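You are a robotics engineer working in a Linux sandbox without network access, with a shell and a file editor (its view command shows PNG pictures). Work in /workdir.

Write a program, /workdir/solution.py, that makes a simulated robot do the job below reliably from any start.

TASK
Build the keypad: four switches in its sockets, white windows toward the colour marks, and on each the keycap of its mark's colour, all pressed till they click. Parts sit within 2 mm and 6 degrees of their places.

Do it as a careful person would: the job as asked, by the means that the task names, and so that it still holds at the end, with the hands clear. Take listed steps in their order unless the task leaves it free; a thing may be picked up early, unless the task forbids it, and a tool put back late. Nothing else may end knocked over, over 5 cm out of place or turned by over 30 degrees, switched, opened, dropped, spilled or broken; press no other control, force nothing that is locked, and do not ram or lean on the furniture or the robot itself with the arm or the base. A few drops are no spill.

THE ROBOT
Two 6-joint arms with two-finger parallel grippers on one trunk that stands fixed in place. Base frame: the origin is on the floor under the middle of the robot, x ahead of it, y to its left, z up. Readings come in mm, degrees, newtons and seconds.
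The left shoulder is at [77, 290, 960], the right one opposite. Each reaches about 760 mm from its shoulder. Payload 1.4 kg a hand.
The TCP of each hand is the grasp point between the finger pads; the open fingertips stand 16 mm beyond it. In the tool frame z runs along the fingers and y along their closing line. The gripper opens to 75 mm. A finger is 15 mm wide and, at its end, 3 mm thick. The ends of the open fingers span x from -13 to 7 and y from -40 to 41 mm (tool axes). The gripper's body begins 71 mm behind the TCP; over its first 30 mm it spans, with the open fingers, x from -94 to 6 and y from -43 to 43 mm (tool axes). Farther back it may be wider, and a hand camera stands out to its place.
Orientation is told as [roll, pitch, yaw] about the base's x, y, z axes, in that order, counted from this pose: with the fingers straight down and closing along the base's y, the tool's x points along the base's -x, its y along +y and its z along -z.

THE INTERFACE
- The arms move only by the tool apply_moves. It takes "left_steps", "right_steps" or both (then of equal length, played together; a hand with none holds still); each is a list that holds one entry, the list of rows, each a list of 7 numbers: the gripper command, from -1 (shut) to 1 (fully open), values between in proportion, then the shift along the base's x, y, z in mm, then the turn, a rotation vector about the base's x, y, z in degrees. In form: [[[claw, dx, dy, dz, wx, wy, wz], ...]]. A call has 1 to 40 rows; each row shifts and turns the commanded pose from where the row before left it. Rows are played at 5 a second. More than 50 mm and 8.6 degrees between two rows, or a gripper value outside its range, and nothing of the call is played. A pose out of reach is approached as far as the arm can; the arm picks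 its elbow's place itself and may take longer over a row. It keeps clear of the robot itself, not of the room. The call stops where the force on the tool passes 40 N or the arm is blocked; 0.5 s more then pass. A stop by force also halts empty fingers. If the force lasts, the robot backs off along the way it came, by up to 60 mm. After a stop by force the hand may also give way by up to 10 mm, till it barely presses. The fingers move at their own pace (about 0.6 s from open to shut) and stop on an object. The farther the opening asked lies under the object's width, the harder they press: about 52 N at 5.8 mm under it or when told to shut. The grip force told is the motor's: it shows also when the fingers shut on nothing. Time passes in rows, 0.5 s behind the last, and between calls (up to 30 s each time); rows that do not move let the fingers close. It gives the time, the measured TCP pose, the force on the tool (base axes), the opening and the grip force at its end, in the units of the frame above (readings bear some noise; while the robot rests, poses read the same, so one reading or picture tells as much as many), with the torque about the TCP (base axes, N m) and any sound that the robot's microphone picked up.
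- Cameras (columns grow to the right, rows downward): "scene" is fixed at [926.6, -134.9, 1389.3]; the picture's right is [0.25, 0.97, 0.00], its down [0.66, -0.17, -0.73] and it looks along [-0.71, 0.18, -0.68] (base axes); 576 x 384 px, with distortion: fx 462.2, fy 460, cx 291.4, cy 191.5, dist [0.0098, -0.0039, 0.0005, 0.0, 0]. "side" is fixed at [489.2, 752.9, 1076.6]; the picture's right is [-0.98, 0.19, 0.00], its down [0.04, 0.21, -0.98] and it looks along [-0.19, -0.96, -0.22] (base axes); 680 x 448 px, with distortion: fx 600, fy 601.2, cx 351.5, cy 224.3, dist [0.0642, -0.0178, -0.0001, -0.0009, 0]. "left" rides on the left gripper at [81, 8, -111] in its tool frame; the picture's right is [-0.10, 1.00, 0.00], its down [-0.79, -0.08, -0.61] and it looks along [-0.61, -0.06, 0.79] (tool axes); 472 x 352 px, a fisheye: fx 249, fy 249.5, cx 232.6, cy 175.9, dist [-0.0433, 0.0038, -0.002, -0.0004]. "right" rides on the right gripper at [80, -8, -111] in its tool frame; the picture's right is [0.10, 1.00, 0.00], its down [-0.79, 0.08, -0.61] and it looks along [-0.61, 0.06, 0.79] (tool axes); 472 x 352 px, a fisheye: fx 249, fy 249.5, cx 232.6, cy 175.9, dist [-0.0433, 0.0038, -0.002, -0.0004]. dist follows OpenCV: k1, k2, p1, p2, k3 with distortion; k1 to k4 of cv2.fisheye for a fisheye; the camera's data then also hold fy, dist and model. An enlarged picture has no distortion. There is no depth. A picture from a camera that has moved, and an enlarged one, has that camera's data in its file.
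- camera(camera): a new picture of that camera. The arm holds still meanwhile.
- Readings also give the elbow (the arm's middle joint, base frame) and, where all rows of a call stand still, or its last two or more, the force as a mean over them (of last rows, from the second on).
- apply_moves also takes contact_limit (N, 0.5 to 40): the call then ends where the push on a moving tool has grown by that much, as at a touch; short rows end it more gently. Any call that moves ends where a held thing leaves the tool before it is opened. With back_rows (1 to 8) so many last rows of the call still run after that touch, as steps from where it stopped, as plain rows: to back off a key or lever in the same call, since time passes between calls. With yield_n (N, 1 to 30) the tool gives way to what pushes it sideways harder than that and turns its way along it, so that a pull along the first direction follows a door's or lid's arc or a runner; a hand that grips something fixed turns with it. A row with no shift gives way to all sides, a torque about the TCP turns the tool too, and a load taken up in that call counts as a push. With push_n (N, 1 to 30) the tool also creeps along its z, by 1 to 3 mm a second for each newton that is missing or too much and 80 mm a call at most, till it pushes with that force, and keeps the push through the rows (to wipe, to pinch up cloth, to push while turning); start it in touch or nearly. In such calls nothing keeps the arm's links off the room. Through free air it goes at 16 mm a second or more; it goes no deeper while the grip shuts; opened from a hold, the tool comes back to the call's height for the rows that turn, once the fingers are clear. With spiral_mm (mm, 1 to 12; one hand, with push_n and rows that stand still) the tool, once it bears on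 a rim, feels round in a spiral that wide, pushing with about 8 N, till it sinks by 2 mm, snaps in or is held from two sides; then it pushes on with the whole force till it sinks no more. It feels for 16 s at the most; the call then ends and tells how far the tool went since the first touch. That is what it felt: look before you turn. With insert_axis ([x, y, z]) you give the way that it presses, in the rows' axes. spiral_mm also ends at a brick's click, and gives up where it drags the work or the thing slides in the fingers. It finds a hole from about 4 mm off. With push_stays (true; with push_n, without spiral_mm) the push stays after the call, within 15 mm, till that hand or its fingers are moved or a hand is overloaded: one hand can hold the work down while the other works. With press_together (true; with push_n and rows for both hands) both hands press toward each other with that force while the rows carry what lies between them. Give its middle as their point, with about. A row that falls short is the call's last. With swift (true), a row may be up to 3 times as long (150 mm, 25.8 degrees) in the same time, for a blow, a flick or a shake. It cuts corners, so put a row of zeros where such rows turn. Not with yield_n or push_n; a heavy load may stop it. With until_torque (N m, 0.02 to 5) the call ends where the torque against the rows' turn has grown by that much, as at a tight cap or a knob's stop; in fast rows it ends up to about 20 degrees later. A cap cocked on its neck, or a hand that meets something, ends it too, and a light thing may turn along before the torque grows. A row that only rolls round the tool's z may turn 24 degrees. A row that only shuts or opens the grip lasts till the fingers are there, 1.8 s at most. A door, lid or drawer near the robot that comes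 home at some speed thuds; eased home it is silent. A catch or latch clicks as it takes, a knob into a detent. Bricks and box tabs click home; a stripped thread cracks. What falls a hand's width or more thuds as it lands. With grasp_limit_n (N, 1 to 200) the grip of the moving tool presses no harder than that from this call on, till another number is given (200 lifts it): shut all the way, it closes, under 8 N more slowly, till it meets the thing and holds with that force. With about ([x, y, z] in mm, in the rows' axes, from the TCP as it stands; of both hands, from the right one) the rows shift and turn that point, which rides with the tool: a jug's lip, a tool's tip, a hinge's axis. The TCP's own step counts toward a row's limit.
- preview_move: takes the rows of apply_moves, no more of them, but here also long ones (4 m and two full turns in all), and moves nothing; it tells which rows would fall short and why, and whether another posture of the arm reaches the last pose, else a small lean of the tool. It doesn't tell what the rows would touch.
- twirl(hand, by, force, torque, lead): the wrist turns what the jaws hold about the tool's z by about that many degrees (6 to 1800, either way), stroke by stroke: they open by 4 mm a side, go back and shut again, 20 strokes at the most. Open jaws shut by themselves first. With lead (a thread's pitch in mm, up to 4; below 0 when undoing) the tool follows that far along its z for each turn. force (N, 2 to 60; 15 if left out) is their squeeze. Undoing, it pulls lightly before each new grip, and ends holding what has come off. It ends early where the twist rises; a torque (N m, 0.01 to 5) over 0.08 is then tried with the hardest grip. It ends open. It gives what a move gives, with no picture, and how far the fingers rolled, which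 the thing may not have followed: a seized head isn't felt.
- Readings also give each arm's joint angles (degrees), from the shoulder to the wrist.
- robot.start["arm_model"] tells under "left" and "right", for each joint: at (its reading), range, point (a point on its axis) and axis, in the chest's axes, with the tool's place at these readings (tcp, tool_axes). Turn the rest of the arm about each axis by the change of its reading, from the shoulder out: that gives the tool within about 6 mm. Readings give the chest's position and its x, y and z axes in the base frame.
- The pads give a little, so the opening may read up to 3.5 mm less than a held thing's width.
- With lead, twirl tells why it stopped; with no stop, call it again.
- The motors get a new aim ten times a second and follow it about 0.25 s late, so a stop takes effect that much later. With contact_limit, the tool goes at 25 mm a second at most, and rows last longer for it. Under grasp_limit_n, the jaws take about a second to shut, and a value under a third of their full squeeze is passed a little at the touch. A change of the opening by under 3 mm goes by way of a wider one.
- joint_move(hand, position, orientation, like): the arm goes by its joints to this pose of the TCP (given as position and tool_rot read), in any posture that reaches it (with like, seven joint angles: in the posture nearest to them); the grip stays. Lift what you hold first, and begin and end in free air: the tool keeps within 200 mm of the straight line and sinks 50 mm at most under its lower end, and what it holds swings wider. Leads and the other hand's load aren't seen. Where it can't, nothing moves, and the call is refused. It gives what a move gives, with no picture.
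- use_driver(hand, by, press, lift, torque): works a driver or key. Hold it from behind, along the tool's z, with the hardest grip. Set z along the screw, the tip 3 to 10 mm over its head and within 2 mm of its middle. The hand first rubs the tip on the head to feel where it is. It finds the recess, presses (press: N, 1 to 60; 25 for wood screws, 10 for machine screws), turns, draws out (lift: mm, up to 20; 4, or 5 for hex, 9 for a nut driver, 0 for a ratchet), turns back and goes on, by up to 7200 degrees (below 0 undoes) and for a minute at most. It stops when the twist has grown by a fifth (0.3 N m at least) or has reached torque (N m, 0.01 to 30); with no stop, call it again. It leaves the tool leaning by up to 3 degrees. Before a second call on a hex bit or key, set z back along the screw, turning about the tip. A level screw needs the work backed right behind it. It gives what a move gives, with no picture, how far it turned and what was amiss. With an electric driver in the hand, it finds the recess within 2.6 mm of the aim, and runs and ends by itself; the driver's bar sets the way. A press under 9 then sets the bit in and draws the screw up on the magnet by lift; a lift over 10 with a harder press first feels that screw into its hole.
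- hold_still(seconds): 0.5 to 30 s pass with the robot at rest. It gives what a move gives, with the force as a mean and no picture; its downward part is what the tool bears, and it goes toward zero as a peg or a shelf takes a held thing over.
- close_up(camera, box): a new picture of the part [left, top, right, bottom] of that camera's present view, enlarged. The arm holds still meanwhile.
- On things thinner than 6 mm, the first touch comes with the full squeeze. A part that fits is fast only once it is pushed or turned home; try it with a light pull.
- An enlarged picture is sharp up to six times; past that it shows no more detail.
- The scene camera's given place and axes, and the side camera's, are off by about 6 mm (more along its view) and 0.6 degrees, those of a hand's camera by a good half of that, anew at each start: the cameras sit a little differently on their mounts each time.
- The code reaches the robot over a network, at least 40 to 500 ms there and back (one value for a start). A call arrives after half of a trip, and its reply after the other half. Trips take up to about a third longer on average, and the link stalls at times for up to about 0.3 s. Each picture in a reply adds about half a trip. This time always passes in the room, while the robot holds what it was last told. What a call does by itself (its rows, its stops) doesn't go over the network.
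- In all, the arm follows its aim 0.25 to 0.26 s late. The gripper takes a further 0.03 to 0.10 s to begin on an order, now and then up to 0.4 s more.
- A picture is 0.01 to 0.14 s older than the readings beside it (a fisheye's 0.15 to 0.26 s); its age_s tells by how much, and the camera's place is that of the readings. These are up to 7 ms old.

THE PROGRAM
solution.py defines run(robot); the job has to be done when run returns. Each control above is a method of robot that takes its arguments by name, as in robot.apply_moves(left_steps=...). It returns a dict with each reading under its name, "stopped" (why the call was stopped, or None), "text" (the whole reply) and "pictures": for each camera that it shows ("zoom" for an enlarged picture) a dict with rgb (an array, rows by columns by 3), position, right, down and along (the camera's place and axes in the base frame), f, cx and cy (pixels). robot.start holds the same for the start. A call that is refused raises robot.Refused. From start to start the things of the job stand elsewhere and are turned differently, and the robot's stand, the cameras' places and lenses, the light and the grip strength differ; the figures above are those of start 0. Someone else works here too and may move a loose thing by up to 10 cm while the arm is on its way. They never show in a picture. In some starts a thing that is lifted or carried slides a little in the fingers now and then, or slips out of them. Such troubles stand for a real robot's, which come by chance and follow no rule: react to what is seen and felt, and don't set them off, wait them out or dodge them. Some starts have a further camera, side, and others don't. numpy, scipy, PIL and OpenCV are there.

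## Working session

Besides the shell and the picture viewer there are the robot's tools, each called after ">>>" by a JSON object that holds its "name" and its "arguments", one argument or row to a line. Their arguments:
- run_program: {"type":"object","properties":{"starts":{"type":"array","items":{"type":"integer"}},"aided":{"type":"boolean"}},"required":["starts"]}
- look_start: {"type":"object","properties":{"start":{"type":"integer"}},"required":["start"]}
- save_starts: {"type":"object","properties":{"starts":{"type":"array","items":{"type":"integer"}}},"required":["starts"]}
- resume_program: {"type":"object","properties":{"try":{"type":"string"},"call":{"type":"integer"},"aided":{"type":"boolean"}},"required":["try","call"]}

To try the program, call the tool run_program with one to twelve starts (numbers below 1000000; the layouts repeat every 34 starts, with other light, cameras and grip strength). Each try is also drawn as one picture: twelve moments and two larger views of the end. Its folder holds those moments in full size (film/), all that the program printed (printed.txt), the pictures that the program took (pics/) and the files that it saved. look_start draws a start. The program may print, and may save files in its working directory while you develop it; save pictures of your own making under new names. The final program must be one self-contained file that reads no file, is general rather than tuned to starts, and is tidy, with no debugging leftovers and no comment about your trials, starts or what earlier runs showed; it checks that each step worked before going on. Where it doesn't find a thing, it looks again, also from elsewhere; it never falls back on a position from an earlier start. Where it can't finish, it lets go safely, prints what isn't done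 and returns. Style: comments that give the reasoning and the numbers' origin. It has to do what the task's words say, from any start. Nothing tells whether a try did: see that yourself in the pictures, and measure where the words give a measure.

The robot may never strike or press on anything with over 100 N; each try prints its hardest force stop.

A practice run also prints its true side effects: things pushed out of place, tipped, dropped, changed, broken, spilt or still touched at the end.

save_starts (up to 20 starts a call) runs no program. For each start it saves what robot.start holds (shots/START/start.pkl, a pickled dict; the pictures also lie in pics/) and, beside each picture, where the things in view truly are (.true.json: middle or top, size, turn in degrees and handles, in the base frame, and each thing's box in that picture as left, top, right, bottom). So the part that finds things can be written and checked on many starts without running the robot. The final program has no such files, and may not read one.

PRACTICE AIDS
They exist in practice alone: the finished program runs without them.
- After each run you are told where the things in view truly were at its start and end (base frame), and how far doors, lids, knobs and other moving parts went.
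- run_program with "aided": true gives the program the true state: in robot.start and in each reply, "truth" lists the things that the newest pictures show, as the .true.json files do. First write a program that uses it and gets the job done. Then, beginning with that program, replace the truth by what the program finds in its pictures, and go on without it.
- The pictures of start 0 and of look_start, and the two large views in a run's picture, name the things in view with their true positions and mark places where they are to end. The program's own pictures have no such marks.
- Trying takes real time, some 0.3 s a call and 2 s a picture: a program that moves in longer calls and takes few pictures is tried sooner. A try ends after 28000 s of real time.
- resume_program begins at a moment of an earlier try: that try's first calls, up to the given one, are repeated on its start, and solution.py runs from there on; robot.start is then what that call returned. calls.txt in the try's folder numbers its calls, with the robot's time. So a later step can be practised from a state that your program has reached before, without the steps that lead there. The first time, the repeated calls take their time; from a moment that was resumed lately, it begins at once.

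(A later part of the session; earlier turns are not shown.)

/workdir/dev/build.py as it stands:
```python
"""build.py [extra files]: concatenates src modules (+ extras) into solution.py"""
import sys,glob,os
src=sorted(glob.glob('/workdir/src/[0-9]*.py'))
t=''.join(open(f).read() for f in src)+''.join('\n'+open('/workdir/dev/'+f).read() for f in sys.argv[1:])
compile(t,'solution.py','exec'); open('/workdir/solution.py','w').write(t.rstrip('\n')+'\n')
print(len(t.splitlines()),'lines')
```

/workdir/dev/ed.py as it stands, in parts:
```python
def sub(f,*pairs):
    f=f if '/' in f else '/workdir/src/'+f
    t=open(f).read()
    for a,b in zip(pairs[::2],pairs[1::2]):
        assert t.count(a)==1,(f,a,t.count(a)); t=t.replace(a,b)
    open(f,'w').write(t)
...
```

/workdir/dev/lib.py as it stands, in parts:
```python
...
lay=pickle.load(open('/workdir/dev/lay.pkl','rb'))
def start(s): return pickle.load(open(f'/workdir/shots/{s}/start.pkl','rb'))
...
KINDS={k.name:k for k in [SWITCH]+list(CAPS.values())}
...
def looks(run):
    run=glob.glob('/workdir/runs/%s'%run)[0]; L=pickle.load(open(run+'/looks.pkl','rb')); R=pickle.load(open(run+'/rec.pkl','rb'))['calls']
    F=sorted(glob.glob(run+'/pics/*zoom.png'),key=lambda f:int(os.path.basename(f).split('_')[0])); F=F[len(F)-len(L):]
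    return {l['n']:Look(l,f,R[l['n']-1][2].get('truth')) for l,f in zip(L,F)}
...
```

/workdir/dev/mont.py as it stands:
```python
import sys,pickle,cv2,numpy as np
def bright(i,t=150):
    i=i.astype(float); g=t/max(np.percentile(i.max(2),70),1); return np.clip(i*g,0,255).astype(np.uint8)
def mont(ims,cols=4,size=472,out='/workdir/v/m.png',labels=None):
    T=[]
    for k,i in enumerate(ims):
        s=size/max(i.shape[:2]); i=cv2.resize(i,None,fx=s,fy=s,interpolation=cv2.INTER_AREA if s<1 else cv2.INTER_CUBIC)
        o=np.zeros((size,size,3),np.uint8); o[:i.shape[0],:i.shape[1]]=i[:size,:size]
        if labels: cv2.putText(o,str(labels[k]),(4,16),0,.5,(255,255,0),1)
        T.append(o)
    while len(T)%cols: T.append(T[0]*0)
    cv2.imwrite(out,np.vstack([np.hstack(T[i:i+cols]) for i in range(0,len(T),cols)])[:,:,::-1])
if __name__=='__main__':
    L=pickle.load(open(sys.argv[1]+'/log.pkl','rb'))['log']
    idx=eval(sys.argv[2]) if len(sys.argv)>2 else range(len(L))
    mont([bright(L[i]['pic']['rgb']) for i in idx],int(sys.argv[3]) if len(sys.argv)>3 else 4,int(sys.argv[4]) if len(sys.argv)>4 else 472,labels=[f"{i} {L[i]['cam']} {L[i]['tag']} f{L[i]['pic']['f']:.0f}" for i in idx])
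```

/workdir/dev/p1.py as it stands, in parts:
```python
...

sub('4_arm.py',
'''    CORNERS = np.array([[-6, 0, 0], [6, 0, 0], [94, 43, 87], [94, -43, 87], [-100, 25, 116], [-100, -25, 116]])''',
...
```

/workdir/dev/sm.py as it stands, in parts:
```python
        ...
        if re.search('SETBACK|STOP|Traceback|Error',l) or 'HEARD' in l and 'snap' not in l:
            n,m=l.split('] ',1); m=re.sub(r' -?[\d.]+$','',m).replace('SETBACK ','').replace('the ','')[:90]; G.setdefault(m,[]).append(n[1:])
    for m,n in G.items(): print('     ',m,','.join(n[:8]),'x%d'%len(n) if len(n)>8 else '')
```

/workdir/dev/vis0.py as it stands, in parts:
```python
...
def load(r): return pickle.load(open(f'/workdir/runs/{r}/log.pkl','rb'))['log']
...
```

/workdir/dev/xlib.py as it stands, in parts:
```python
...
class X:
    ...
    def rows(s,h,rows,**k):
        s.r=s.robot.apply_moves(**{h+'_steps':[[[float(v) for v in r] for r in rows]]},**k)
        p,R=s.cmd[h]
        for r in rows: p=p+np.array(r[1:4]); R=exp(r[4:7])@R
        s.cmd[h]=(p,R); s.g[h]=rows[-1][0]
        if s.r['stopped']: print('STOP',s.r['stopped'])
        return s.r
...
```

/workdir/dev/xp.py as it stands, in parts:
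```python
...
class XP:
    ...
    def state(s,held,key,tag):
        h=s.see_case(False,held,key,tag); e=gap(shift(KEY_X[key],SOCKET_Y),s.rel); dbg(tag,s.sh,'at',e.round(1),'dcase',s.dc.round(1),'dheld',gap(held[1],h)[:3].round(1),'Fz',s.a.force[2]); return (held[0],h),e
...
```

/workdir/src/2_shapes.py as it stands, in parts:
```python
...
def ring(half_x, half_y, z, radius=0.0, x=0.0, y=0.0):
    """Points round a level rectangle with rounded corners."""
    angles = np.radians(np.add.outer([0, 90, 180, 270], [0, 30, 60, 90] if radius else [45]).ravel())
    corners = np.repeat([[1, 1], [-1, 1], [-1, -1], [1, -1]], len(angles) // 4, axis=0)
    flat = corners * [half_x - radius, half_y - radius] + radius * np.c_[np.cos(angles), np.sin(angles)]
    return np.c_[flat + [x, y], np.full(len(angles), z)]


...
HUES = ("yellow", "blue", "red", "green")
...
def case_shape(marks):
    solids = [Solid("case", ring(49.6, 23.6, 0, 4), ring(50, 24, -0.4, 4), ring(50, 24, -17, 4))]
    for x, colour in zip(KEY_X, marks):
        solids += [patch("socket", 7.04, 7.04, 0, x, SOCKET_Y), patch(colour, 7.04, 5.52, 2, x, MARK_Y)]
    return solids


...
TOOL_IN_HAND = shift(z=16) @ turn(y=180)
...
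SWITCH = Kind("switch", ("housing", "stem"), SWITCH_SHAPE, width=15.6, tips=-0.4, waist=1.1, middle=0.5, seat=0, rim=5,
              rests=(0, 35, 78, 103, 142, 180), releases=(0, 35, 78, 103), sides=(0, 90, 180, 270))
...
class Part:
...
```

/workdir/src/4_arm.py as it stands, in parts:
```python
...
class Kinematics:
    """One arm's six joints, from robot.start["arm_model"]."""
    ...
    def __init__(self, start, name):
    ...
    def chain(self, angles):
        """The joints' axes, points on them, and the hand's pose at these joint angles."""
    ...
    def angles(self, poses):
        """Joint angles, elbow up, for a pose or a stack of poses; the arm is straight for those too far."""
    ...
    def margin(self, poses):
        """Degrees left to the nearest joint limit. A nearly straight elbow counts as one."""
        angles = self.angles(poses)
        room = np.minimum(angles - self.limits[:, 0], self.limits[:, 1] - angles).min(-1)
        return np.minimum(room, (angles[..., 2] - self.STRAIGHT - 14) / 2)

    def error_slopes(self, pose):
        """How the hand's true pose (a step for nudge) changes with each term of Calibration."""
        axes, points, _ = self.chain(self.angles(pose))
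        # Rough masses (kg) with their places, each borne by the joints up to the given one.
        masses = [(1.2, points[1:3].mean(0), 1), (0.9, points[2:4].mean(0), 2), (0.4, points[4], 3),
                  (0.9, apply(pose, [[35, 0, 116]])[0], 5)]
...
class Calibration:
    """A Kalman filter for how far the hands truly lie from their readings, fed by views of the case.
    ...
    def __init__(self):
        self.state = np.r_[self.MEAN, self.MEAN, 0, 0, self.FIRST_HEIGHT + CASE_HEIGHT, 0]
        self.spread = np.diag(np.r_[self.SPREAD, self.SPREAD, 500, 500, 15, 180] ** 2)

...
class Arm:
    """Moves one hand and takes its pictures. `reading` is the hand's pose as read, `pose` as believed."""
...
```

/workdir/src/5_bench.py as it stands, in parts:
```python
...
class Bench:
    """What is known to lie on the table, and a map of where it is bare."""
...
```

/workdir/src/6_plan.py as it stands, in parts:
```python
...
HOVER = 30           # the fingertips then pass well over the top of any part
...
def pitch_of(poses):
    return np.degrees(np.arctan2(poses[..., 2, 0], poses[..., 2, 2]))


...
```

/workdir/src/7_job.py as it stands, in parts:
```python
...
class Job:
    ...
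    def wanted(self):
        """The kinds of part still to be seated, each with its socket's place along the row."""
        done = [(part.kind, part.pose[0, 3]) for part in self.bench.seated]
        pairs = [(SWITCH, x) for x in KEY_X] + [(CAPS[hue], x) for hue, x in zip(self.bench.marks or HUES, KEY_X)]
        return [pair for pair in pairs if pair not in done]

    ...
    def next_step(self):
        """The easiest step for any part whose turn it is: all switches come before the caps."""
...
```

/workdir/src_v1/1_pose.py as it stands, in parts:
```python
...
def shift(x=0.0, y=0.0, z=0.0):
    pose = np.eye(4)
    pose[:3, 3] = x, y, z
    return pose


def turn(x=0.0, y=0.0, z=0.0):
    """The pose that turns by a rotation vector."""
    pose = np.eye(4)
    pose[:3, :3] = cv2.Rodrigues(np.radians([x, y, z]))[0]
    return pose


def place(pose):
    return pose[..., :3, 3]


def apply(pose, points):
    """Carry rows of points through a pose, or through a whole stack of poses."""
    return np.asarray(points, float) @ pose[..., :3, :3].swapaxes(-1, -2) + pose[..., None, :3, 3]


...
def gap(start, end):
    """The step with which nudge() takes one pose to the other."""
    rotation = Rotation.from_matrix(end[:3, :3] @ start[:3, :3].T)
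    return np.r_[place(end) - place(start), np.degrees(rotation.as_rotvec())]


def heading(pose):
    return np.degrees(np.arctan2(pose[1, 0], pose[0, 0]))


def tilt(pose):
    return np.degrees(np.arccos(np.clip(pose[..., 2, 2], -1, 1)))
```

View /workdir/v/m.png

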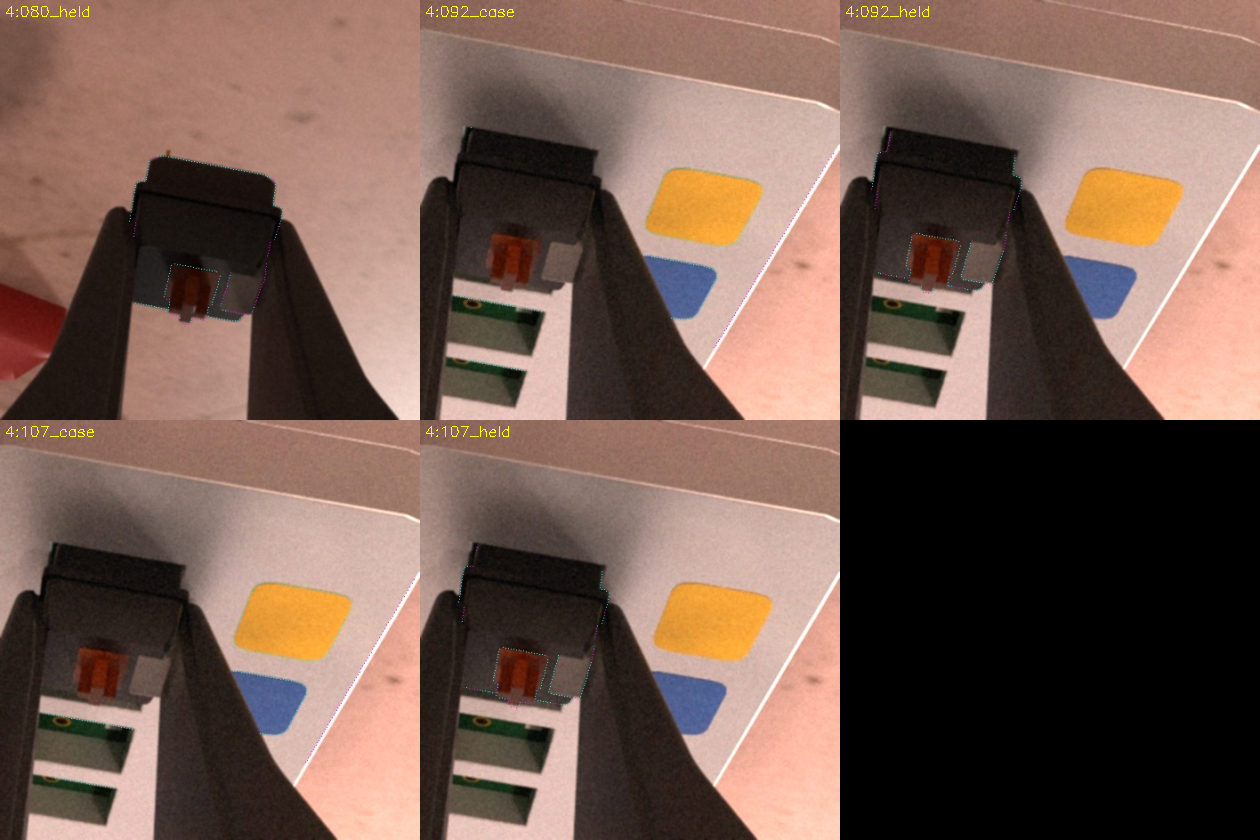

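```bash
cd /workdir/dev; cat > roll.py <<'E'
from lib import *
for run in sorted(sum((glob.glob('/workdir/runs/%s*'%a) for a in sys.argv[1:]),[])):
    run=os.path.basename(run); L=looks(run); ns=sorted(L)
    for a,b,c in zip(ns,ns[1:],ns[2:]):
        if L[a].hold is None and L[b].hold is not None and L[c].hold is not None and L[b].part[0]=='switch':
            part=L[b].part[1]; rel=inv(L[a].pose)@part; h=L[c].hold
            roll=np.degrees(np.arcsin(h[1,2])); roll0=np.degrees(np.arcsin(rel[1,2]))
            tips=apply(inv(part)@L[a].pose,Arm.CORNERS)[:,2].min(); tips2=apply(inv(h),Arm.CORNERS)[:,2].min()
            print(run[4:],b,L[b].arm[0],'op',L[b].opening,'roll %5.1f (%4.1f)'%(roll,roll0),'y %4.1f'%rel[1,3],'tips %4.1f > %4.1f'%(tips,tips2),'pitch %.0f'%pitch_of(inv(part)@L[a].pose),'tilt %.0f'%tilt(part),'side',int(round(np.degrees(np.arctan2(rel[1,0],rel[1,1]))/90))%4)
E
python3 roll.py 021
```

```text
start0 84 r op 14.3 roll   2.2 ( 0.0) y  0.2 tips -1.5 > -1.4 pitch 0 tilt 1 side 0
start0 122 l op 14.3 roll   1.1 (-0.2) y  0.4 tips  0.4 > -0.5 pitch 15 tilt 0 side 0
start0 158 r op 14.3 roll   4.2 ( 0.4) y  1.3 tips  0.3 > -1.3 pitch 5 tilt 1 side 0
start0 193 l op 14.3 roll  -2.8 ( 0.1) y -0.2 tips -0.2 > -0.7 pitch -0 tilt 0 side 3
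start0 222 r op 14.3 roll  -1.6 ( 0.1) y -0.5 tips -0.4 > -1.4 pitch 5 tilt 0 side 0
start17 72 r op 14.6 roll   2.8 (-0.2) y  0.4 tips  0.1 > -1.4 pitch 35 tilt 0 side 2
start17 180 r op 14.3 roll   8.0 (-0.1) y -0.6 tips -0.1 > -3.0 pitch 40 tilt 31 side 2
start17 213 r op 14.6 roll  -3.2 ( 0.1) y  0.1 tips -0.1 > -0.9 pitch 45 tilt 0 side 2
start17 248 r op 14.6 roll  -3.7 ( 0.1) y -0.6 tips  0.4 > -0.8 pitch 40 tilt 0 side 2
start17 280 r op 14.6 roll  -4.3 (-0.1) y -0.5 tips -0.0 > -0.4 pitch 5 tilt 0 side 2
start17 307 r op 14.6 roll  -3.7 (-0.3) y -0.8 tips  0.3 > -1.6 pitch 45 tilt 1 side 2
start2 67 l op 14.3 roll  -5.8 (-0.0) y -1.3 tips -1.1 > -2.7 pitch 5 tilt 1 side 2
start2 100 l op 14.5 roll  -0.4 (-0.3) y -0.1 tips -0.3 > -0.3 pitch 0 tilt 1 side 2
start2 133 l op 14.5 roll   0.2 ( 0.3) y -1.2 tips -1.7 > -4.2 pitch 40 tilt 1 side 0
start2 160 l op 14.5 roll   3.1 ( 0.1) y  1.2 tips -0.1 > -2.1 pitch 10 tilt 1 side 2
start2 192 l op 14.5 roll  -2.1 (-0.5) y -0.3 tips -103.6 > -102.1 pitch -97 tilt 142 side 0
start2 214 l op 14.5 roll  -1.1 (-0.6) y  1.2 tips -38.0 > -48.3 pitch 63 tilt 72 side 2
start2 239 l op 14.3 roll   5.9 ( 0.2) y -1.0 tips -0.4 > -3.0 pitch 20 tilt 32 side 2
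start4 80 r op 14.3 roll  -6.3 (-0.2) y -0.7 tips  0.2 > -2.6 pitch 25 tilt 0 side 0
start4 133 r op 14.6 roll   1.7 ( 0.0) y  0.4 tips  0.4 > -0.3 pitch 25 tilt 0 side 0
start4 167 l op 14.6 roll   1.4 (-0.0) y  0.2 tips -1.2 > -1.7 pitch 30 tilt 0 side 0
start4 193 r op 14.6 roll   1.3 ( 0.0) y  0.4 tips  0.2 > -0.9 pitch 30 tilt 0 side 0
start4 230 l op 14.6 roll  -1.6 (-0.1) y  0.3 tips -0.5 > -2.4 pitch 39 tilt 0 side 2
start4 255 l op 14.6 roll  -2.0 ( 0.2) y -1.0 tips -1.0 > -1.5 pitch 40 tilt 1 side 2
start4 280 l op 14.6 roll  -1.8 ( 0.0) y -0.2 tips -0.5 > -1.5 pitch 40 tilt 1 side 2
start4 306 l op 14.6 roll   1.4 ( 0.3) y -0.4 tips -0.1 > -1.8 pitch 40 tilt 0 side 2
start4 350 l op 14.3 roll  -3.1 (-0.3) y  0.4 tips -0.9 > -1.3 pitch -13 tilt 36 side 3
start4 374 l op 14.6 roll  -2.0 (-0.2) y  1.3 tips -0.5 > -1.4 pitch -3 tilt 31 side 0
start4 404 r op 14.6 roll  -3.5 (-0.0) y -1.1 tips -0.4 > -1.7 pitch 35 tilt 1 side 0
start7 84 l op 14.5 roll  -1.6 (-0.0) y -0.8 tips -0.7 > -1.8 pitch 0 tilt 1 side 2
start7 117 l op 14.5 roll  -1.4 (-0.0) y -0.9 tips -0.4 > -0.4 pitch -0 tilt 1 side 0
start7 143 l op 13.9 roll  -1.3 (-0.3) y -1.1 tips  0.7 >  0.5 pitch -0 tilt 1 side 0
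start7 178 l op 14.5 roll   2.1 ( 0.1) y -0.4 tips -0.2 > -2.2 pitch 0 tilt 1 side 0
```

```bash
cd /workdir/dev; cat > x4.py <<'E'
import pickle
def run(robot):
    cal=Calibration(); out=[]; rng=np.random.default_rng(1)
    arms={n:Arm(robot,n,cal,set()) for n in('left','right')}
    n=0
    while n<500:
        arm=arms[('left','right')[n%2]]; s=arm.joints.side
        y=s*rng.uniform(-170,200); z=rng.uniform(752,860); yaw=rng.uniform(-180,180); pitch=rng.uniform(-26,46)
        line=np.array([shift(x,y,z)@turn(z=yaw)@turn(y=-pitch) for x in np.arange(480,180,-10)])
        ok=arm.joints.margin(line)>1
        if ok.sum()<6: continue
        i=ok.argmax(); j=i
        while j<len(ok) and ok[j]: j+=1
        line=line[i:j]
        if len(line)<5 or line[-1,0,3]>330: continue
        a,b=arm.joints.angles(np.array([arm.reading,line[0]]))
        path=[arm.joints.chain(q)[2] for q in np.linspace(a,b,10)[1:-1]]+list(line)
        tool=arm.reading@TOOL_IN_HAND; rows=[]
        for p in path:
            rows.append([1.0,*map(float,gap(tool,p@TOOL_IN_HAND))]); tool=p@TOOL_IN_HAND
        try: r=robot.preview_move(**{arm.name+'_steps':[rows]})['text']
        except robot.Refused as e: r='REFUSED '+str(e)
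        out.append((arm.name,np.array(path),r)); n+=1
    pickle.dump(out,open('prev.pkl','wb'))
E
python3 build.py x4.py
```

```text
1527 lines
```

>>> {"name": "run_program", "arguments": {
  "starts": [17],
  "aided": true
}}

```text
start 17: the program ran to its end; ended at 146 s after 500 calls; force stops 0; side effects: none; picture: runs/022_start17/film.png
truly, at the start (base frame, mm): keypad case middle [575.0, 37.0, 759.0], turned 72.0 degrees; key switch middle [413.0, -27.0, 759.0], turned -50.0 degrees; key switch middle [509.0, -58.0, 759.0], turned -69.0 degrees; key switch middle [354.0, 8.0, 759.0], turned 34.0 degrees; key switch middle [464.0, 49.0, 759.0], turned -22.0 degrees; green keycap middle [434.0, 83.0, 755.0], turned 166.0 degrees; red keycap middle [320.0, -43.0, 755.0], turned 170.0 degrees; blue keycap middle [277.0, -63.0, 755.0], turned 22.0 degrees; yellow keycap middle [462.0, -107.0, 755.0], turned 55.0 degrees; switch holder middle [423.0, -76.0, 754.0], turned -135.0 degrees; parts tray middle [500.0, -224.0, 758.0], turned -135.0 degrees; antistatic brush middle [583.0, -122.0, 758.0], turned -127.0 degrees; heat key middle [568.0, -262.0, 770.0], slid to -0.0 (shut 0.0, open 2.0)
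truly, at the end (base frame, mm): keypad case middle [575.0, 37.0, 759.0], turned 72.0 degrees; key switch middle [413.0, -27.0, 759.0], turned -50.0 degrees; key switch middle [509.0, -58.0, 759.0], turned -69.0 degrees; key switch middle [354.0, 8.0, 759.0], turned 34.0 degrees; key switch middle [464.0, 49.0, 759.0], turned -22.0 degrees; green keycap middle [434.0, 83.0, 755.0], turned 166.0 degrees; red keycap middle [320.0, -43.0, 755.0], turned 170.0 degrees; blue keycap middle [277.0, -63.0, 755.0], turned 22.0 degrees; yellow keycap middle [462.0, -107.0, 755.0], turned 55.0 degrees; switch holder middle [423.0, -76.0, 754.0], turned -135.0 degrees; parts tray middle [500.0, -224.0, 758.0], turned -135.0 degrees; antistatic brush middle [583.0, -122.0, 758.0], turned -127.0 degrees; heat key middle [568.0, -262.0, 770.0], slid to -0.0 (shut 0.0, open 2.0)
truly, parts that move: heat key slides from 0 (shut) to 2 (open) mm: -0 at the start, -0 to -0 on the way, -0 at the end
```

```bash
cd /workdir/dev; cat > t.py <<'E'
from lib import *
import re,collections
O=pickle.load(open('/workdir/runs/022_start17/prev.pkl','rb'))
for o in O[:4]: print(o[0],o[2][:420].replace('\n',' | '))
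c=collections.Counter(re.sub(r'-?[\d.]+','#',o[2])[:110] for o in O)
for k,v in c.most_common(8): print(v,repr(k))
E
python3 t.py
```

```text
left left hand would fall short: row 34 (row 34: the arm would meet the robot's body; short by 7.0 mm and 0.0 degrees; no clear posture reaches the last pose from here; it does with the tool turned by [7.0, 9.0, -10.0] degrees about the base axes)
right right hand would fall short: row 6, 7, 8, 9, 10, 11, 12, 13, 14, 15, 16, 17, 18, 19, 20, 21, 22, 23, 24, 25, 26, 27, 28, 29, 30, 31, 32, 33 (row 6: the arm would meet the other arm; short by 6.0 mm and 2.0 degrees; no clear posture reaches the last pose from here)
left left hand would fall short: row 9, 10, 11, 12, 13, 14, 15, 16, 17, 18, 19, 20, 21, 22, 23, 24, 25, 26, 27, 28, 29, 30, 31 (row 9: the arm would meet the other arm; short by 6.0 mm and 2.0 degrees; no clear posture reaches the last pose from here)
right right hand would fall short: row 24, 25, 26, 27, 28, 29, 30, 31, 32, 33, 34, 35, 36, 37, 38 (row 24: the arm would meet the robot's body; short by 3.0 mm and 0.0 degrees; no clear posture reaches the last pose from here)
64 'every row is in reach'
34 'right hand would fall short: row #, #, #, #, #, #, #, #, #, #, #, #, #, #, #, #, #, #, #, #, #, #, #, #, #, #,'
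23 "left hand would fall short: row # (row #: the arm would meet the robot's body; short by # mm and # degrees; no"
22 "left hand would fall short: row #, #, # (row #: the arm would meet the robot's body; short by # mm and # degre"
22 "left hand would fall short: row #, # (row #: the arm would meet the robot's body; short by # mm and # degrees;"
17 "right hand would fall short: row #, # (row #: the arm would meet the robot's body; short by # mm and # degrees"
13 "right hand would fall short: row #, #, # (row #: the arm would meet the robot's body; short by # mm and # degr"
13 'left hand would fall short: row #, #, #, #, #, #, #, #, #, #, #, #, #, #, #, #, #, #, #, #, #, #, #, #, #, #, '
```

```bash
cd /workdir/dev; cat > t.py <<'E'
from lib import *
import re,collections
O=pickle.load(open('/workdir/runs/022_start17/prev.pkl','rb')); S=start(17)
K={n:Kinematics(S,n) for n in('left','right')}
rows=[]; free=[]
c=collections.Counter()
for name,path,t in O:
    m=re.search(r'\(row (\d+): ([^;]*); short by ([\d.]+)',t)
    c[m and m[2]]+=1
    if not m: free+=[(name,p) for p in path[8:]]; continue
    i=int(m[1])-1
    free+=[(name,p) for p in path[8:i]]
    if 'body' in m[2] and i>8: rows.append((name,shift(x=float(m[3]))@path[i]))
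print(c,len(rows))
out=[]
for name,p in rows:
    k=K[name]; ax,pts,_=k.chain(k.angles(p)); P=apply(p,Arm.CORNERS); i=P[:,0].argmin(); w=apply(p,[k.WRIST])[0]
    out.append((P[i,0],k.side*P[i,1],P[i,2],i,*(w*[1,k.side,1]),*(pts[3]*[1,k.side,1]),*(pts[2]*[1,k.side,1]),heading(p)*k.side,pitch_of(p)))
out=np.array(sorted(out)); np.set_printoptions(precision=0,suppress=True,linewidth=170,threshold=9999); print('corner xyz i | wrist | j4 | elbow | yaw pitch'); print(out[::6])
pickle.dump((rows,free),open('body.pkl','wb'))
E
python3 t.py
```

```text
Counter({'the arm would meet the other arm': 232, "the arm would meet the robot's body": 204, None: 64}) 203
corner xyz i | wrist | j4 | elbow | yaw pitch
[[  41.   39.  861.    6.  111.   53. 1006.  106.   74. 1076.   65.  275. 1224.   -9.   41.]
 [  62.  113.  854.    6.  161.   93.  979.  155.  106. 1052.   74.  272. 1224.    3.   27.]
 [  71.  117.  868.    7.  195.  113.  970.  190.  121. 1044.   86.  265. 1223.   10.   15.]
 [  84.  145.  850.    6.  140.  128. 1000.  119.  174. 1054.   36.  352. 1212.  -42.   46.]
 [  91.  115.  879.    7.  179.  159. 1006.  180.  158. 1080.   44.  318. 1220.   41.   28.]
 [ 106.  107.  903.    6.  239.   44.  970.  238.   45. 1044.  127.  204. 1205.  -35.    0.]
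 [ 112.  291.  920.    7.  183.  212. 1040.  160.  228. 1109.  -35.  369. 1185.  -62.   25.]
 [ 117.   88.  869.    7.  235.  162.  950.  234.  163. 1024.  110.  261. 1220.   43.    6.]
 [ 123.  152.  943.    5.  205.  170. 1023.  206.  168. 1097.   43.  316. 1220. -137.   14.]
 [ 127.  111.  911.    5.  202.  106.  999.  203.  105. 1073.   83.  268. 1223. -150.    8.]
 [ 133.  133.  978.    6.  228.  249. 1034.  229.  249. 1108.   10.  315. 1214.   60.   -4.]
 [ 143.   47.  899.    5.  226.   33.  978.  228.   30. 1052.  122.  200. 1205. -159.   15.]
 [ 146.   79.  837.    7.  222.    2.  956.  207.   28. 1024.  122.  187. 1200.  -59.   24.]
 [ 149.   57.  912.    4.  234.   86.  985.  231.   89. 1059.  108.  241. 1218. -132.   20.]
 [ 152.   33.  917.    4.  201.   68. 1016.  203.   65. 1090.   91.  249. 1221. -100.   -4.]
 [ 154.   44.  964.    5.  206.  110. 1043.  197.  121. 1116.   58.  302. 1223.  -97.   15.]
 [ 154.   75.  844.    6.  242.   56.  977.  219.   85. 1041.  111.  232. 1216.  -29.   33.]
 [ 157.   21.  935.    4.  218.   90. 1006.  207.  105. 1078.   83.  269. 1223. -103.   21.]
 [ 161.  -17.  841.    6.  278.  -10.  951.  273.   -3. 1024.  158.  161. 1177.   16.   19.]
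 [ 163.  112.  956.    6.  225.  253. 1002.  225.  253. 1076.   24.  310. 1218.   76.   -8.]
 [ 165.   65.  822.    7.  228.  147.  944.  237.  140. 1018.  122.  244. 1216.   67.   26.]
 [ 167.   61.  876.    7.  238.  184.  951.  239.  183. 1025.  107.  269. 1222.   70.    3.]
 [ 168.  -64.  951.    5.  217.   28. 1001.  199.   60. 1065.   98.  234. 1218.  -94.   35.]
 [ 170.  195.  905.    7.  235.   67.  975.  234.   68. 1050.  118.  222. 1213.  -73.    2.]
 [ 171.  137.  875.    4.  209.  116.  982.  212.  112. 1056.   93.  259. 1222. -132.  -22.]
 [ 172.  127.  873.    5.  214.  107.  979.  215.  106. 1053.   97.  253. 1221. -138.  -18.]
 [ 173.   34.  824.    5.  223.   15.  927.  223.   14. 1001.  138.  163. 1185. -147.  -11.]
 [ 174.  189.  833.    7.  272.  174.  959.  247.  189. 1027.  109.  271. 1221.    6.   28.]
 [ 175.    4.  822.    5.  210.  -22.  929.  215.  -31. 1003.  135.  139. 1172. -137.  -24.]
 [ 176.  135.  806.    5.  214.  111.  913.  215.  110.  987.  135.  208. 1205. -137.  -22.]
 [ 177.  -78.  889.    5.  275.  -29.  928.  265.  -14. 1000.  161.  145. 1166. -130.   41.]
 [ 178.  239.  810.    7.  216.  187.  957.  181.  212. 1018.   63.  298. 1224.  -76.   43.]
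 [ 179.   82.  889.    5.  221.  131.  985.  222.  130. 1059.   90.  269. 1223.  -89.   -1.]
 [ 183.  -59.  917.    5.  226.   26.  981.  212.   50. 1050.  112.  215. 1212.  -90.   26.]]
```

View /workdir/start0/pics/000_scene.png

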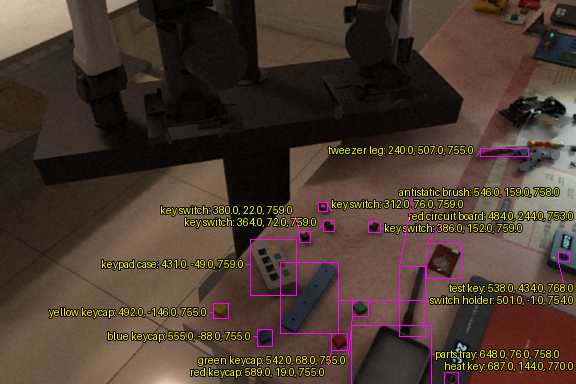

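View /workdir/start0/pics/000_side.png

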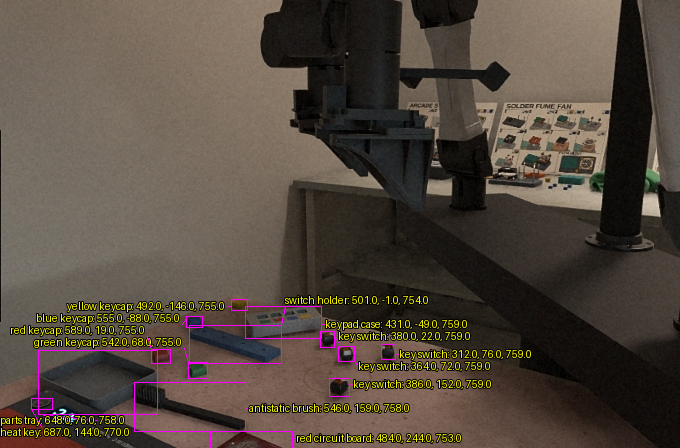

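```bash
cd /workdir/dev; cat > t.py <<'E'
from lib import *
import re,collections
O=pickle.load(open('/workdir/runs/022_start17/prev.pkl','rb')); S=start(17)
rows,free=pickle.load(open('body.pkl','rb'))
K={n:Kinematics(S,n) for n in('left','right')}
# which points near the hand are never seen in free poses: min x of each corner by z band
F=np.array([p for n,p in free]); P=apply(F,np.vstack([Arm.CORNERS,[[-81,0,127],[44,0,182],[44,0,130],[0,0,100]]]))
for i in range(4,12):
    print(i,[ (z,int(P[:,i,0][(abs(P[:,i,2]-z)<10)].min())) for z in range(800,1020,20) if (abs(P[:,i,2]-z)<10).any()])
k=0
for name,path,t in O:
    m=re.search(r'\(row (\d+): ([^;]*); short by ([\d.]+)',t)
    if m and 'body' in m[2]:
        i=int(m[1])-1; P=apply(path[i],Arm.CORNERS)
        if P[:,0].min()<90 and k<6: k+=1; print(name,len(path),place(path[i]),P[6:],t[:260])
E
python3 t.py
```

```text
4 [(800, 201), (820, 222), (840, 176), (860, 170), (880, 167), (900, 117), (920, 77), (940, 132), (960, 158), (980, 196)]
5 [(800, 171), (820, 172), (840, 188), (860, 172), (880, 170), (900, 96), (920, 76), (940, 124), (960, 131), (980, 147)]
6 [(800, 151), (820, 158), (840, 152), (860, 46), (880, 36), (900, 48), (920, 56), (940, 62), (960, 74), (980, 104), (1000, 170)]
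7 [(800, 164), (820, 158), (840, 128), (860, 49), (880, 40), (900, 64), (920, 48), (940, 61), (960, 75), (980, 96), (1000, 159)]
8 [(800, 181), (820, 176), (840, 183), (860, 119), (880, 57), (900, 45), (920, 67), (940, 68), (960, 85), (980, 94), (1000, 120)]
9 [(900, 193), (920, 207), (940, 208), (960, 199), (980, 152), (1000, 115)]
10 [(860, 213), (880, 222), (900, 213), (920, 207), (940, 160), (960, 115), (980, 135), (1000, 192)]
11 [(820, 238), (840, 224), (860, 177), (880, 164), (900, 150), (920, 135), (940, 122), (960, 170)]
right 38 [210.   -60.69 835.88] [[  79.05 -140.28  860.34]
 [ 111.64 -178.2   860.34]] right hand would fall short: row 36, 37, 38 (row 36: the arm would meet the robot's body; short by 5.0 mm and 0.0 degrees; no clear posture reaches the last pose from here)
right 38 [ 190.   -140.76  807.03] [[  45.66 -125.59  861.96]
 [  49.08 -175.47  861.96]] right hand would fall short: row 38 (row 38: the arm would meet the robot's body; short by 10.0 mm and 0.0 degrees; no clear posture reaches the last pose from here; it does with the tool turned by [-20.0, 20.0, -10.0] degrees about the base axes)
left 38 [220.    82.13 799.51] [[111.7  173.77 862.4 ]
 [ 86.64 130.51 862.4 ]] left hand would fall short: row 35, 36, 37, 38 (row 35: the arm would meet the robot's body; short by 4.0 mm and 0.0 degrees; no clear posture reaches the last pose from here)
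right 38 [ 190.   -158.46  831.2 ] [[ 105.91  -73.68  930.31]
 [  78.57 -115.54  930.31]] right hand would fall short: row 38 (row 38: the arm would meet the robot's body; short by 7.0 mm and 0.0 degrees; no clear posture reaches the last pose from here)
right 38 [190.   -21.59 765.89] [[ 63.97 -16.23 856.27]
 [ 71.79 -65.62 856.27]] right hand would fall short: row 38 (row 38: the arm would meet the robot's body; short by 7.0 mm and 0.0 degrees; no clear posture reaches the last pose from here; it does with the tool turned by [-12.0, 9.0, -2.0] degrees about the base axes)
right 38 [ 200.   -174.54  837.47] [[103.45 -58.4  873.11]
 [ 70.82 -96.29 873.11]] right hand would fall short: row 37, 38 (row 37: the arm would meet the robot's body; short by 9.0 mm and 0.0 degrees; no clear posture reaches the last pose from here)
```

```bash
cd /workdir/dev; cat > t.py <<'E'
from lib import *
rows,free=pickle.load(open('body.pkl','rb'))
B=np.array([p for n,p in rows]); F=np.array([p for n,p in free])
def rule(T,X,Z,pts):
    P=apply(T,pts); return ((P[...,0]<X)&(P[...,2]<Z)).any(-1)
for pts,nm in ((Arm.CORNERS,'corners'),):
  for X in (150,170,180,190,200):
    print(nm,X,[(Z,int((~rule(B,X,Z,pts)).sum()),'%.2f'%rule(F,X,Z,pts).mean()) for Z in (880,900,930,960,2000)])
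m=~rule(B,190,2000,Arm.CORNERS)
for p in B[m]: P=apply(p,Arm.CORNERS); print(place(p),P[P[:,0].argmin()],P[:,0].argmin(),apply(p,[[44,0,182]]),'%.0f %.0f'%(heading(p),pitch_of(p)))
E
python3 t.py; ls; cat lay.py 2>/dev/null | head -20
```

```text
corners 150 [(880, 172, '0.03'), (900, 160, '0.04'), (930, 141, '0.07'), (960, 130, '0.08'), (2000, 123, '0.09')]
corners 170 [(880, 143, '0.04'), (900, 125, '0.06'), (930, 94, '0.10'), (960, 74, '0.12'), (2000, 61, '0.13')]
corners 180 [(880, 108, '0.06'), (900, 79, '0.08'), (930, 44, '0.12'), (960, 23, '0.15'), (2000, 10, '0.17')]
corners 190 [(880, 89, '0.08'), (900, 58, '0.10'), (930, 25, '0.16'), (960, 8, '0.19'), (2000, 1, '0.20')]
corners 200 [(880, 51, '0.11'), (900, 23, '0.14'), (930, 4, '0.19'), (960, 0, '0.23'), (2000, 0, '0.24')]
[ 222.   -159.92  797.28] [ 190.57 -285.08  837.32] 5 [[ 232.82 -275.11  944.5 ]] -85 -25
body.pkl
build.py
c1.py
c2.py
c3.py
c4.py
c5.py
c6.py
c7.py
capfit.pkl
casefit.pkl
core0.py
e1.py
e2.py
e3.py
e4.py
e5.py
e6.py
e7.py
e8.py
e9.py
ed.py
fin.py
fing.pkl
fr.py
h.py
idb.pkl
idb.py
idr.py
kin.py
lay.pkl
lib.py
mk.sh
mont.py
ov.py
p1.py
rc.py
rec.py
roll.py
sm.py
swfit.pkl
t.py
theta.pkl
trace.py
vis0.py
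x1.py
x2.py
x3.py
x4.py
xlib.py
xlib2.py
xp.py
```

```bash
cd /workdir/dev; cat xp.py | head -50; python3 -c "
import pickle; l=pickle.load(open('lay.pkl','rb')); print(type(l),len(l)); x=l[0]; print(str(x)[:900])"
```

```text
def truth(robot,name): return [t for t in robot.start['truth'] if name in t['name']]
def grasp(side,pitch,z):
    x=5*np.clip(pitch/30,-1,1); low=min(np.sin(np.radians(pitch))*(np.array([-5.6,6.2])+x))
    return turn(z=side)@shift(z=z-low)@turn(y=-pitch)@shift(x=x)
class XP:
    def __init__(s,robot,h):
        s.robot=robot; s.cal=Calibration(); s.arms={n:Arm(robot,n,s.cal) for n in('left','right')}; s.a=a=s.arms[h]
        for n in s.arms:
            if n!=h: s.arms[n].park()
        t=truth(robot,'keypad')[0]; s.case=shift(*t['centre'])@shift(z=9)@turn(z=t['yaw']+180); s.shape=case_shape(HUES); s.fixed=[]
        s.cal.state[-4:]=*place(s.case),heading(s.case)
        yaw=np.degrees(np.arctan2(*(place(s.case)-a.joints.foot)[1::-1]))
        a.travel(shift(400,130*a.joints.side+30,830)@turn(z=-20*a.joints.side)@turn(y=-5)); a.set_opening(50); dbg('fingers',a.find_fingertips(),gap(a.given_mount,a.mount))
        for dy,p,z in((0,15,50),(50,20,40),(-50,20,35)):
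            a.travel(shift(*place(s.case))@turn(z=yaw+dy)@shift(25,0,z)@turn(y=-p)); s.see_case(True)
    def others(s): return [q for so,M in s.fixed for q in placed(so,s.case@M)]
    def see_case(s,far=False,held=None,key=None,tag='case'):
        a=s.a; pts=apply(s.case,[[x,y,0] for x in(-44,44) for y in(-20,24)])
        if key is not None:
            pts=apply(s.case,[[np.clip(KEY_X[key]+x,-42,42),y,0] for x in(-28,28) for y in(-17,22)]+[[KEY_X[key],SOCKET_Y,22]])
        p=a.look(pts); oth=s.others()+(placed(held[0],a.pose@held[1]) if held else []); st=None
        if far: sc,st=p.slide(s.shape[1:],[s.case],20 if key is None else 8,oth[len(s.others()):])[0]
        f=p.fit(s.shape,s.case,[10,10,10,3,3,5] if far else [2,2,1,.4,.4,1],oth,start=st,reaches=(12,8,6,4,3,2,2))
        s.dc=gap(s.case,f.pose)[:3]; s.sh='%.2f'%f.share; items=[(s.shape,f.pose)]; s.case=f.pose; s.pic=p; g=None
        if held:
            g=p.fit(held[0],a.pose@held[1],[.4,.5,.6,1,1.5,1],placed(s.shape,f.pose)+s.others(),axes=a.pose); items.append((held[0],g.pose))
            s.sh+=' %.2f'%g.share; s.rel=inv(f.pose)@g.pose
        overlay(p,items,tag,s.others()); rel=inv(a.pose)@f.pose; inh=inv(a.pose)@g.pose if g else None
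        if far and f.share>.5: s.cal.learn(a,f); s.case=a.pose@rel
        return inh
    def see_part(s,solids,M,r,slack,tag='part'):
        p=s.a.look(apply(M,[[x,y,z] for x in(-r,r) for y in(-r,r) for z in(-5,9)])); oth=placed(s.shape,s.case)+s.others()
        sc,st=p.slide(solids,[M],r-6)[0]; f=p.fit(solids,M,slack,oth,start=st); dbg(tag,'%.2f %.2f'%(sc,f.share),gap(M,f.pose)); overlay(p,[(solids,f.pose)],tag,oth); return f.pose
    def pick(s,t,G,force=25):
        a=s.a; sw='switch' in t['name']; so=SWITCH_SHAPE if sw else cap_shape(t['name'].split()[0])
        M=shift(*t['centre'][:2],s.cal.table+8.2*sw)@turn(z=t['yaw']+180); a.set_opening(27)
        a.travel(shift(z=32)@M@G); M=s.see_part(so,M,22,[10,10,2,.6,.6,5])
        a.move(shift(z=13)@M@G); M=s.see_part(so,M,12,[3,3,1.5,.6,.6,3])
        for i in range(3):
            a.move(M@G,.4,6,stride=5); M=s.see_part(so,M,11,[2,2,1,.6,.6,2]); e=gap(a.pose,M@G); dbg(' grasp miss',e,'F',a.force)
            if norm(e[:3])<.6: break
        H=inv(a.pose)@M; a.set_opening(0,grasp_limit_n=force); dbg('opening',a.opening,a.reply[a.name+'_gripper_force'],'F',a.force)
        for dz in(0,25):
            if dz: a.move(shift(z=dz)@a.pose,3,1,stride=8)
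            H2=inv(a.pose)@s.see_part(so,a.pose@H,11,[.7,.7,.7,2,2,2],'held'); dbg(' in hand',gap(H,H2),'vs plan',gap(inv(G),H2),a.opening)
        return so,H2
    def options(s,t,key):
        M=shift(*t['centre'])@turn(z=t['yaw']+180); S=s.case@shift(KEY_X[key],SOCKET_Y); out=[]
        for sym in((0,) if 'switch' in t['name'] else(0,90,180,270)):
            for side in(0,180):
<class 'dict'> 34
[{'name': 'keypad case', 'centre': [431.0, -49.0, 759.0], 'size': [100.0, 48.0, 18.0], 'yaw': -171.0, 'tilt': 0, 'foot_top_z': [750.0, 768.0], 'box': [104, 128, 155, 188]}, {'name': 'key switch', 'centre': [364.0, 72.0, 759.0], 'size': [16.0, 16.0, 18.0], 'yaw': -176.0, 'tilt': 0, 'foot_top_z': [750.0, 768.0], 'box': [186, 107, 199, 120]}, {'name': 'key switch', 'centre': [386.0, 152.0, 759.0], 'size': [16.0, 16.0, 18.0], 'yaw': -45.0, 'tilt': 0, 'foot_top_z': [750.0, 768.0], 'box': [242, 115, 256, 129]}, {'name': 'key switch', 'centre': [312.0, 76.0, 759.0], 'size': [16.0, 16.0, 18.0], 'yaw': 81.0, 'tilt': 0, 'foot_top_z': [750.0, 768.0], 'box': [182, 73, 195, 86]}, {'name': 'key switch', 'centre': [380.0, 22.0, 759.0], 'size': [16.0, 16.0, 18.0], 'yaw': -78.0, 'tilt': 0, 'foot_top_z': [750.0, 768.0], 'box': [154, 120, 168, 133]}, {'name': 'green keycap', 'centre': [542.0, 68.0, 755.0],
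```

```bash
cd /workdir/dev; cat > p2.py <<'E'
from ed import *
sub('4_arm.py','''        """Degrees left to the nearest joint limit. A nearly straight elbow counts as one."""
        angles = self.angles(poses)
        room = np.minimum(angles - self.limits[:, 0], self.limits[:, 1] - angles).min(-1)
        return np.minimum(room, (angles[..., 2] - self.STRAIGHT - 14) / 2)
''','''        """Degrees left to the nearest joint limit.

        A straight elbow counts as one, with 3 mm of reach to the degree: that far the wrist
        moves when the hand is turned by a degree about its fingertips.
        """
        angles = self.angles(poses)
        room = np.minimum(angles - self.limits[:, 0], self.limits[:, 1] - angles).min(-1)
        reach = (self.UPPER_ARM + self.FOREARM) * (1 - np.cos(np.radians(angles[..., 2] - self.STRAIGHT) / 2))
        return np.minimum(room, reach / 3)
''')
E
cat ed.py; cat > ps.py <<'E'
from lib import *
def sim(s,verbose=False):
    S=start(s); cal=Calibration(); cal.state[:42]=0
    j=Job.__new__(Job); j.calibration=cal; j.arms=[Arm.__new__(Arm),Arm.__new__(Arm)]
    for a,n in zip(j.arms,('left','right')): a.__init__(type('R',(),{'start':S}),n,cal,set())
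    b=j.bench=Bench(cal); b.bare[:]=True; b.marks=list(HUES); b.case_solids=case_shape(HUES)
    for t in lay[s]:
        if 'centre' not in t: continue
        M=shift(*t['centre'][:2],750)@turn(z=t['yaw']+180)
        if t['name']=='keypad case': b.case=shift(z=18)@M; b.footholds+=list(apply(b.case,ring(45,20,0))[:,:2])
        elif t['name']=='key switch': b.loose.append(Part(SWITCH,shift(z=8.2)@M)); b.footholds.append(place(M)[:2])
        elif 'keycap' in t['name']: b.loose.append(Part(KINDS[t['name']],M)); b.footholds.append(place(M)[:2])
        else:
            l=(b.grid-place(M)[:2])@M[:2,:2]; m=(abs(l)<np.array(t['size'][:2])/2).all(-1); b.bare[m]=False; b.clutter[m]=True
    o=[]
    while j.wanted() and len(o)<25:
        try: st=j.next_step()
        except Setback: o.append('FAIL'); break
        b.loose.remove(st.part); H=st.target@st.grasp; m=min(st.arm.joints.margin(H),st.arm.joints.margin(shift(z=HOVER)@H))
        if st.seat is None: b.loose.append(Part(st.part.kind,st.target)); o.append('t')
        else: b.seated.append(Part(st.part.kind,st.seat)); o.append('%s%.0f/%.0f'%(st.arm.name[0],pitch_of(H),m))
    return o
if __name__=='__main__':
    from multiprocessing import Pool
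    with Pool(2) as P:
        for s,o in enumerate(P.map(sim,range(34))): print(s,' '.join(o))
E
time python3 ps.py
```

```text
def sub(f,*pairs):
    f=f if '/' in f else '/workdir/src/'+f
    t=open(f).read()
    for a,b in zip(pairs[::2],pairs[1::2]):
        assert t.count(a)==1,(f,a,t.count(a)); t=t.replace(a,b)
    open(f,'w').write(t)
def between(f,a,b,new):
    f=f if '/' in f else '/workdir/src/'+f
    t=open(f).read(); i=t.index(a); j=t.index(b,i) if b else len(t); open(f,'w').write(t[:i]+new+t[j:])multiprocessing.pool.RemoteTraceback: 
"""
Traceback (most recent call last):
  File "/workdir/dev/ps.py", line 9, in sim
    M=shift(*t['centre'][:2],750)@turn(z=t['yaw']+180)
                                         ~^^^^^^^
KeyError: 'yaw'
"""

The above exception was the direct cause of the following exception:

Traceback (most recent call last):
  File "/workdir/dev/ps.py", line 26, in <module>
    for s,o in enumerate(P.map(sim,range(34))): print(s,' '.join(o))
                         ~~~~~^^^^^^^^^^^^^^^
KeyError: 'yaw'

real	0m1.487s
user	0m2.304s
sys	0m0.233s
```

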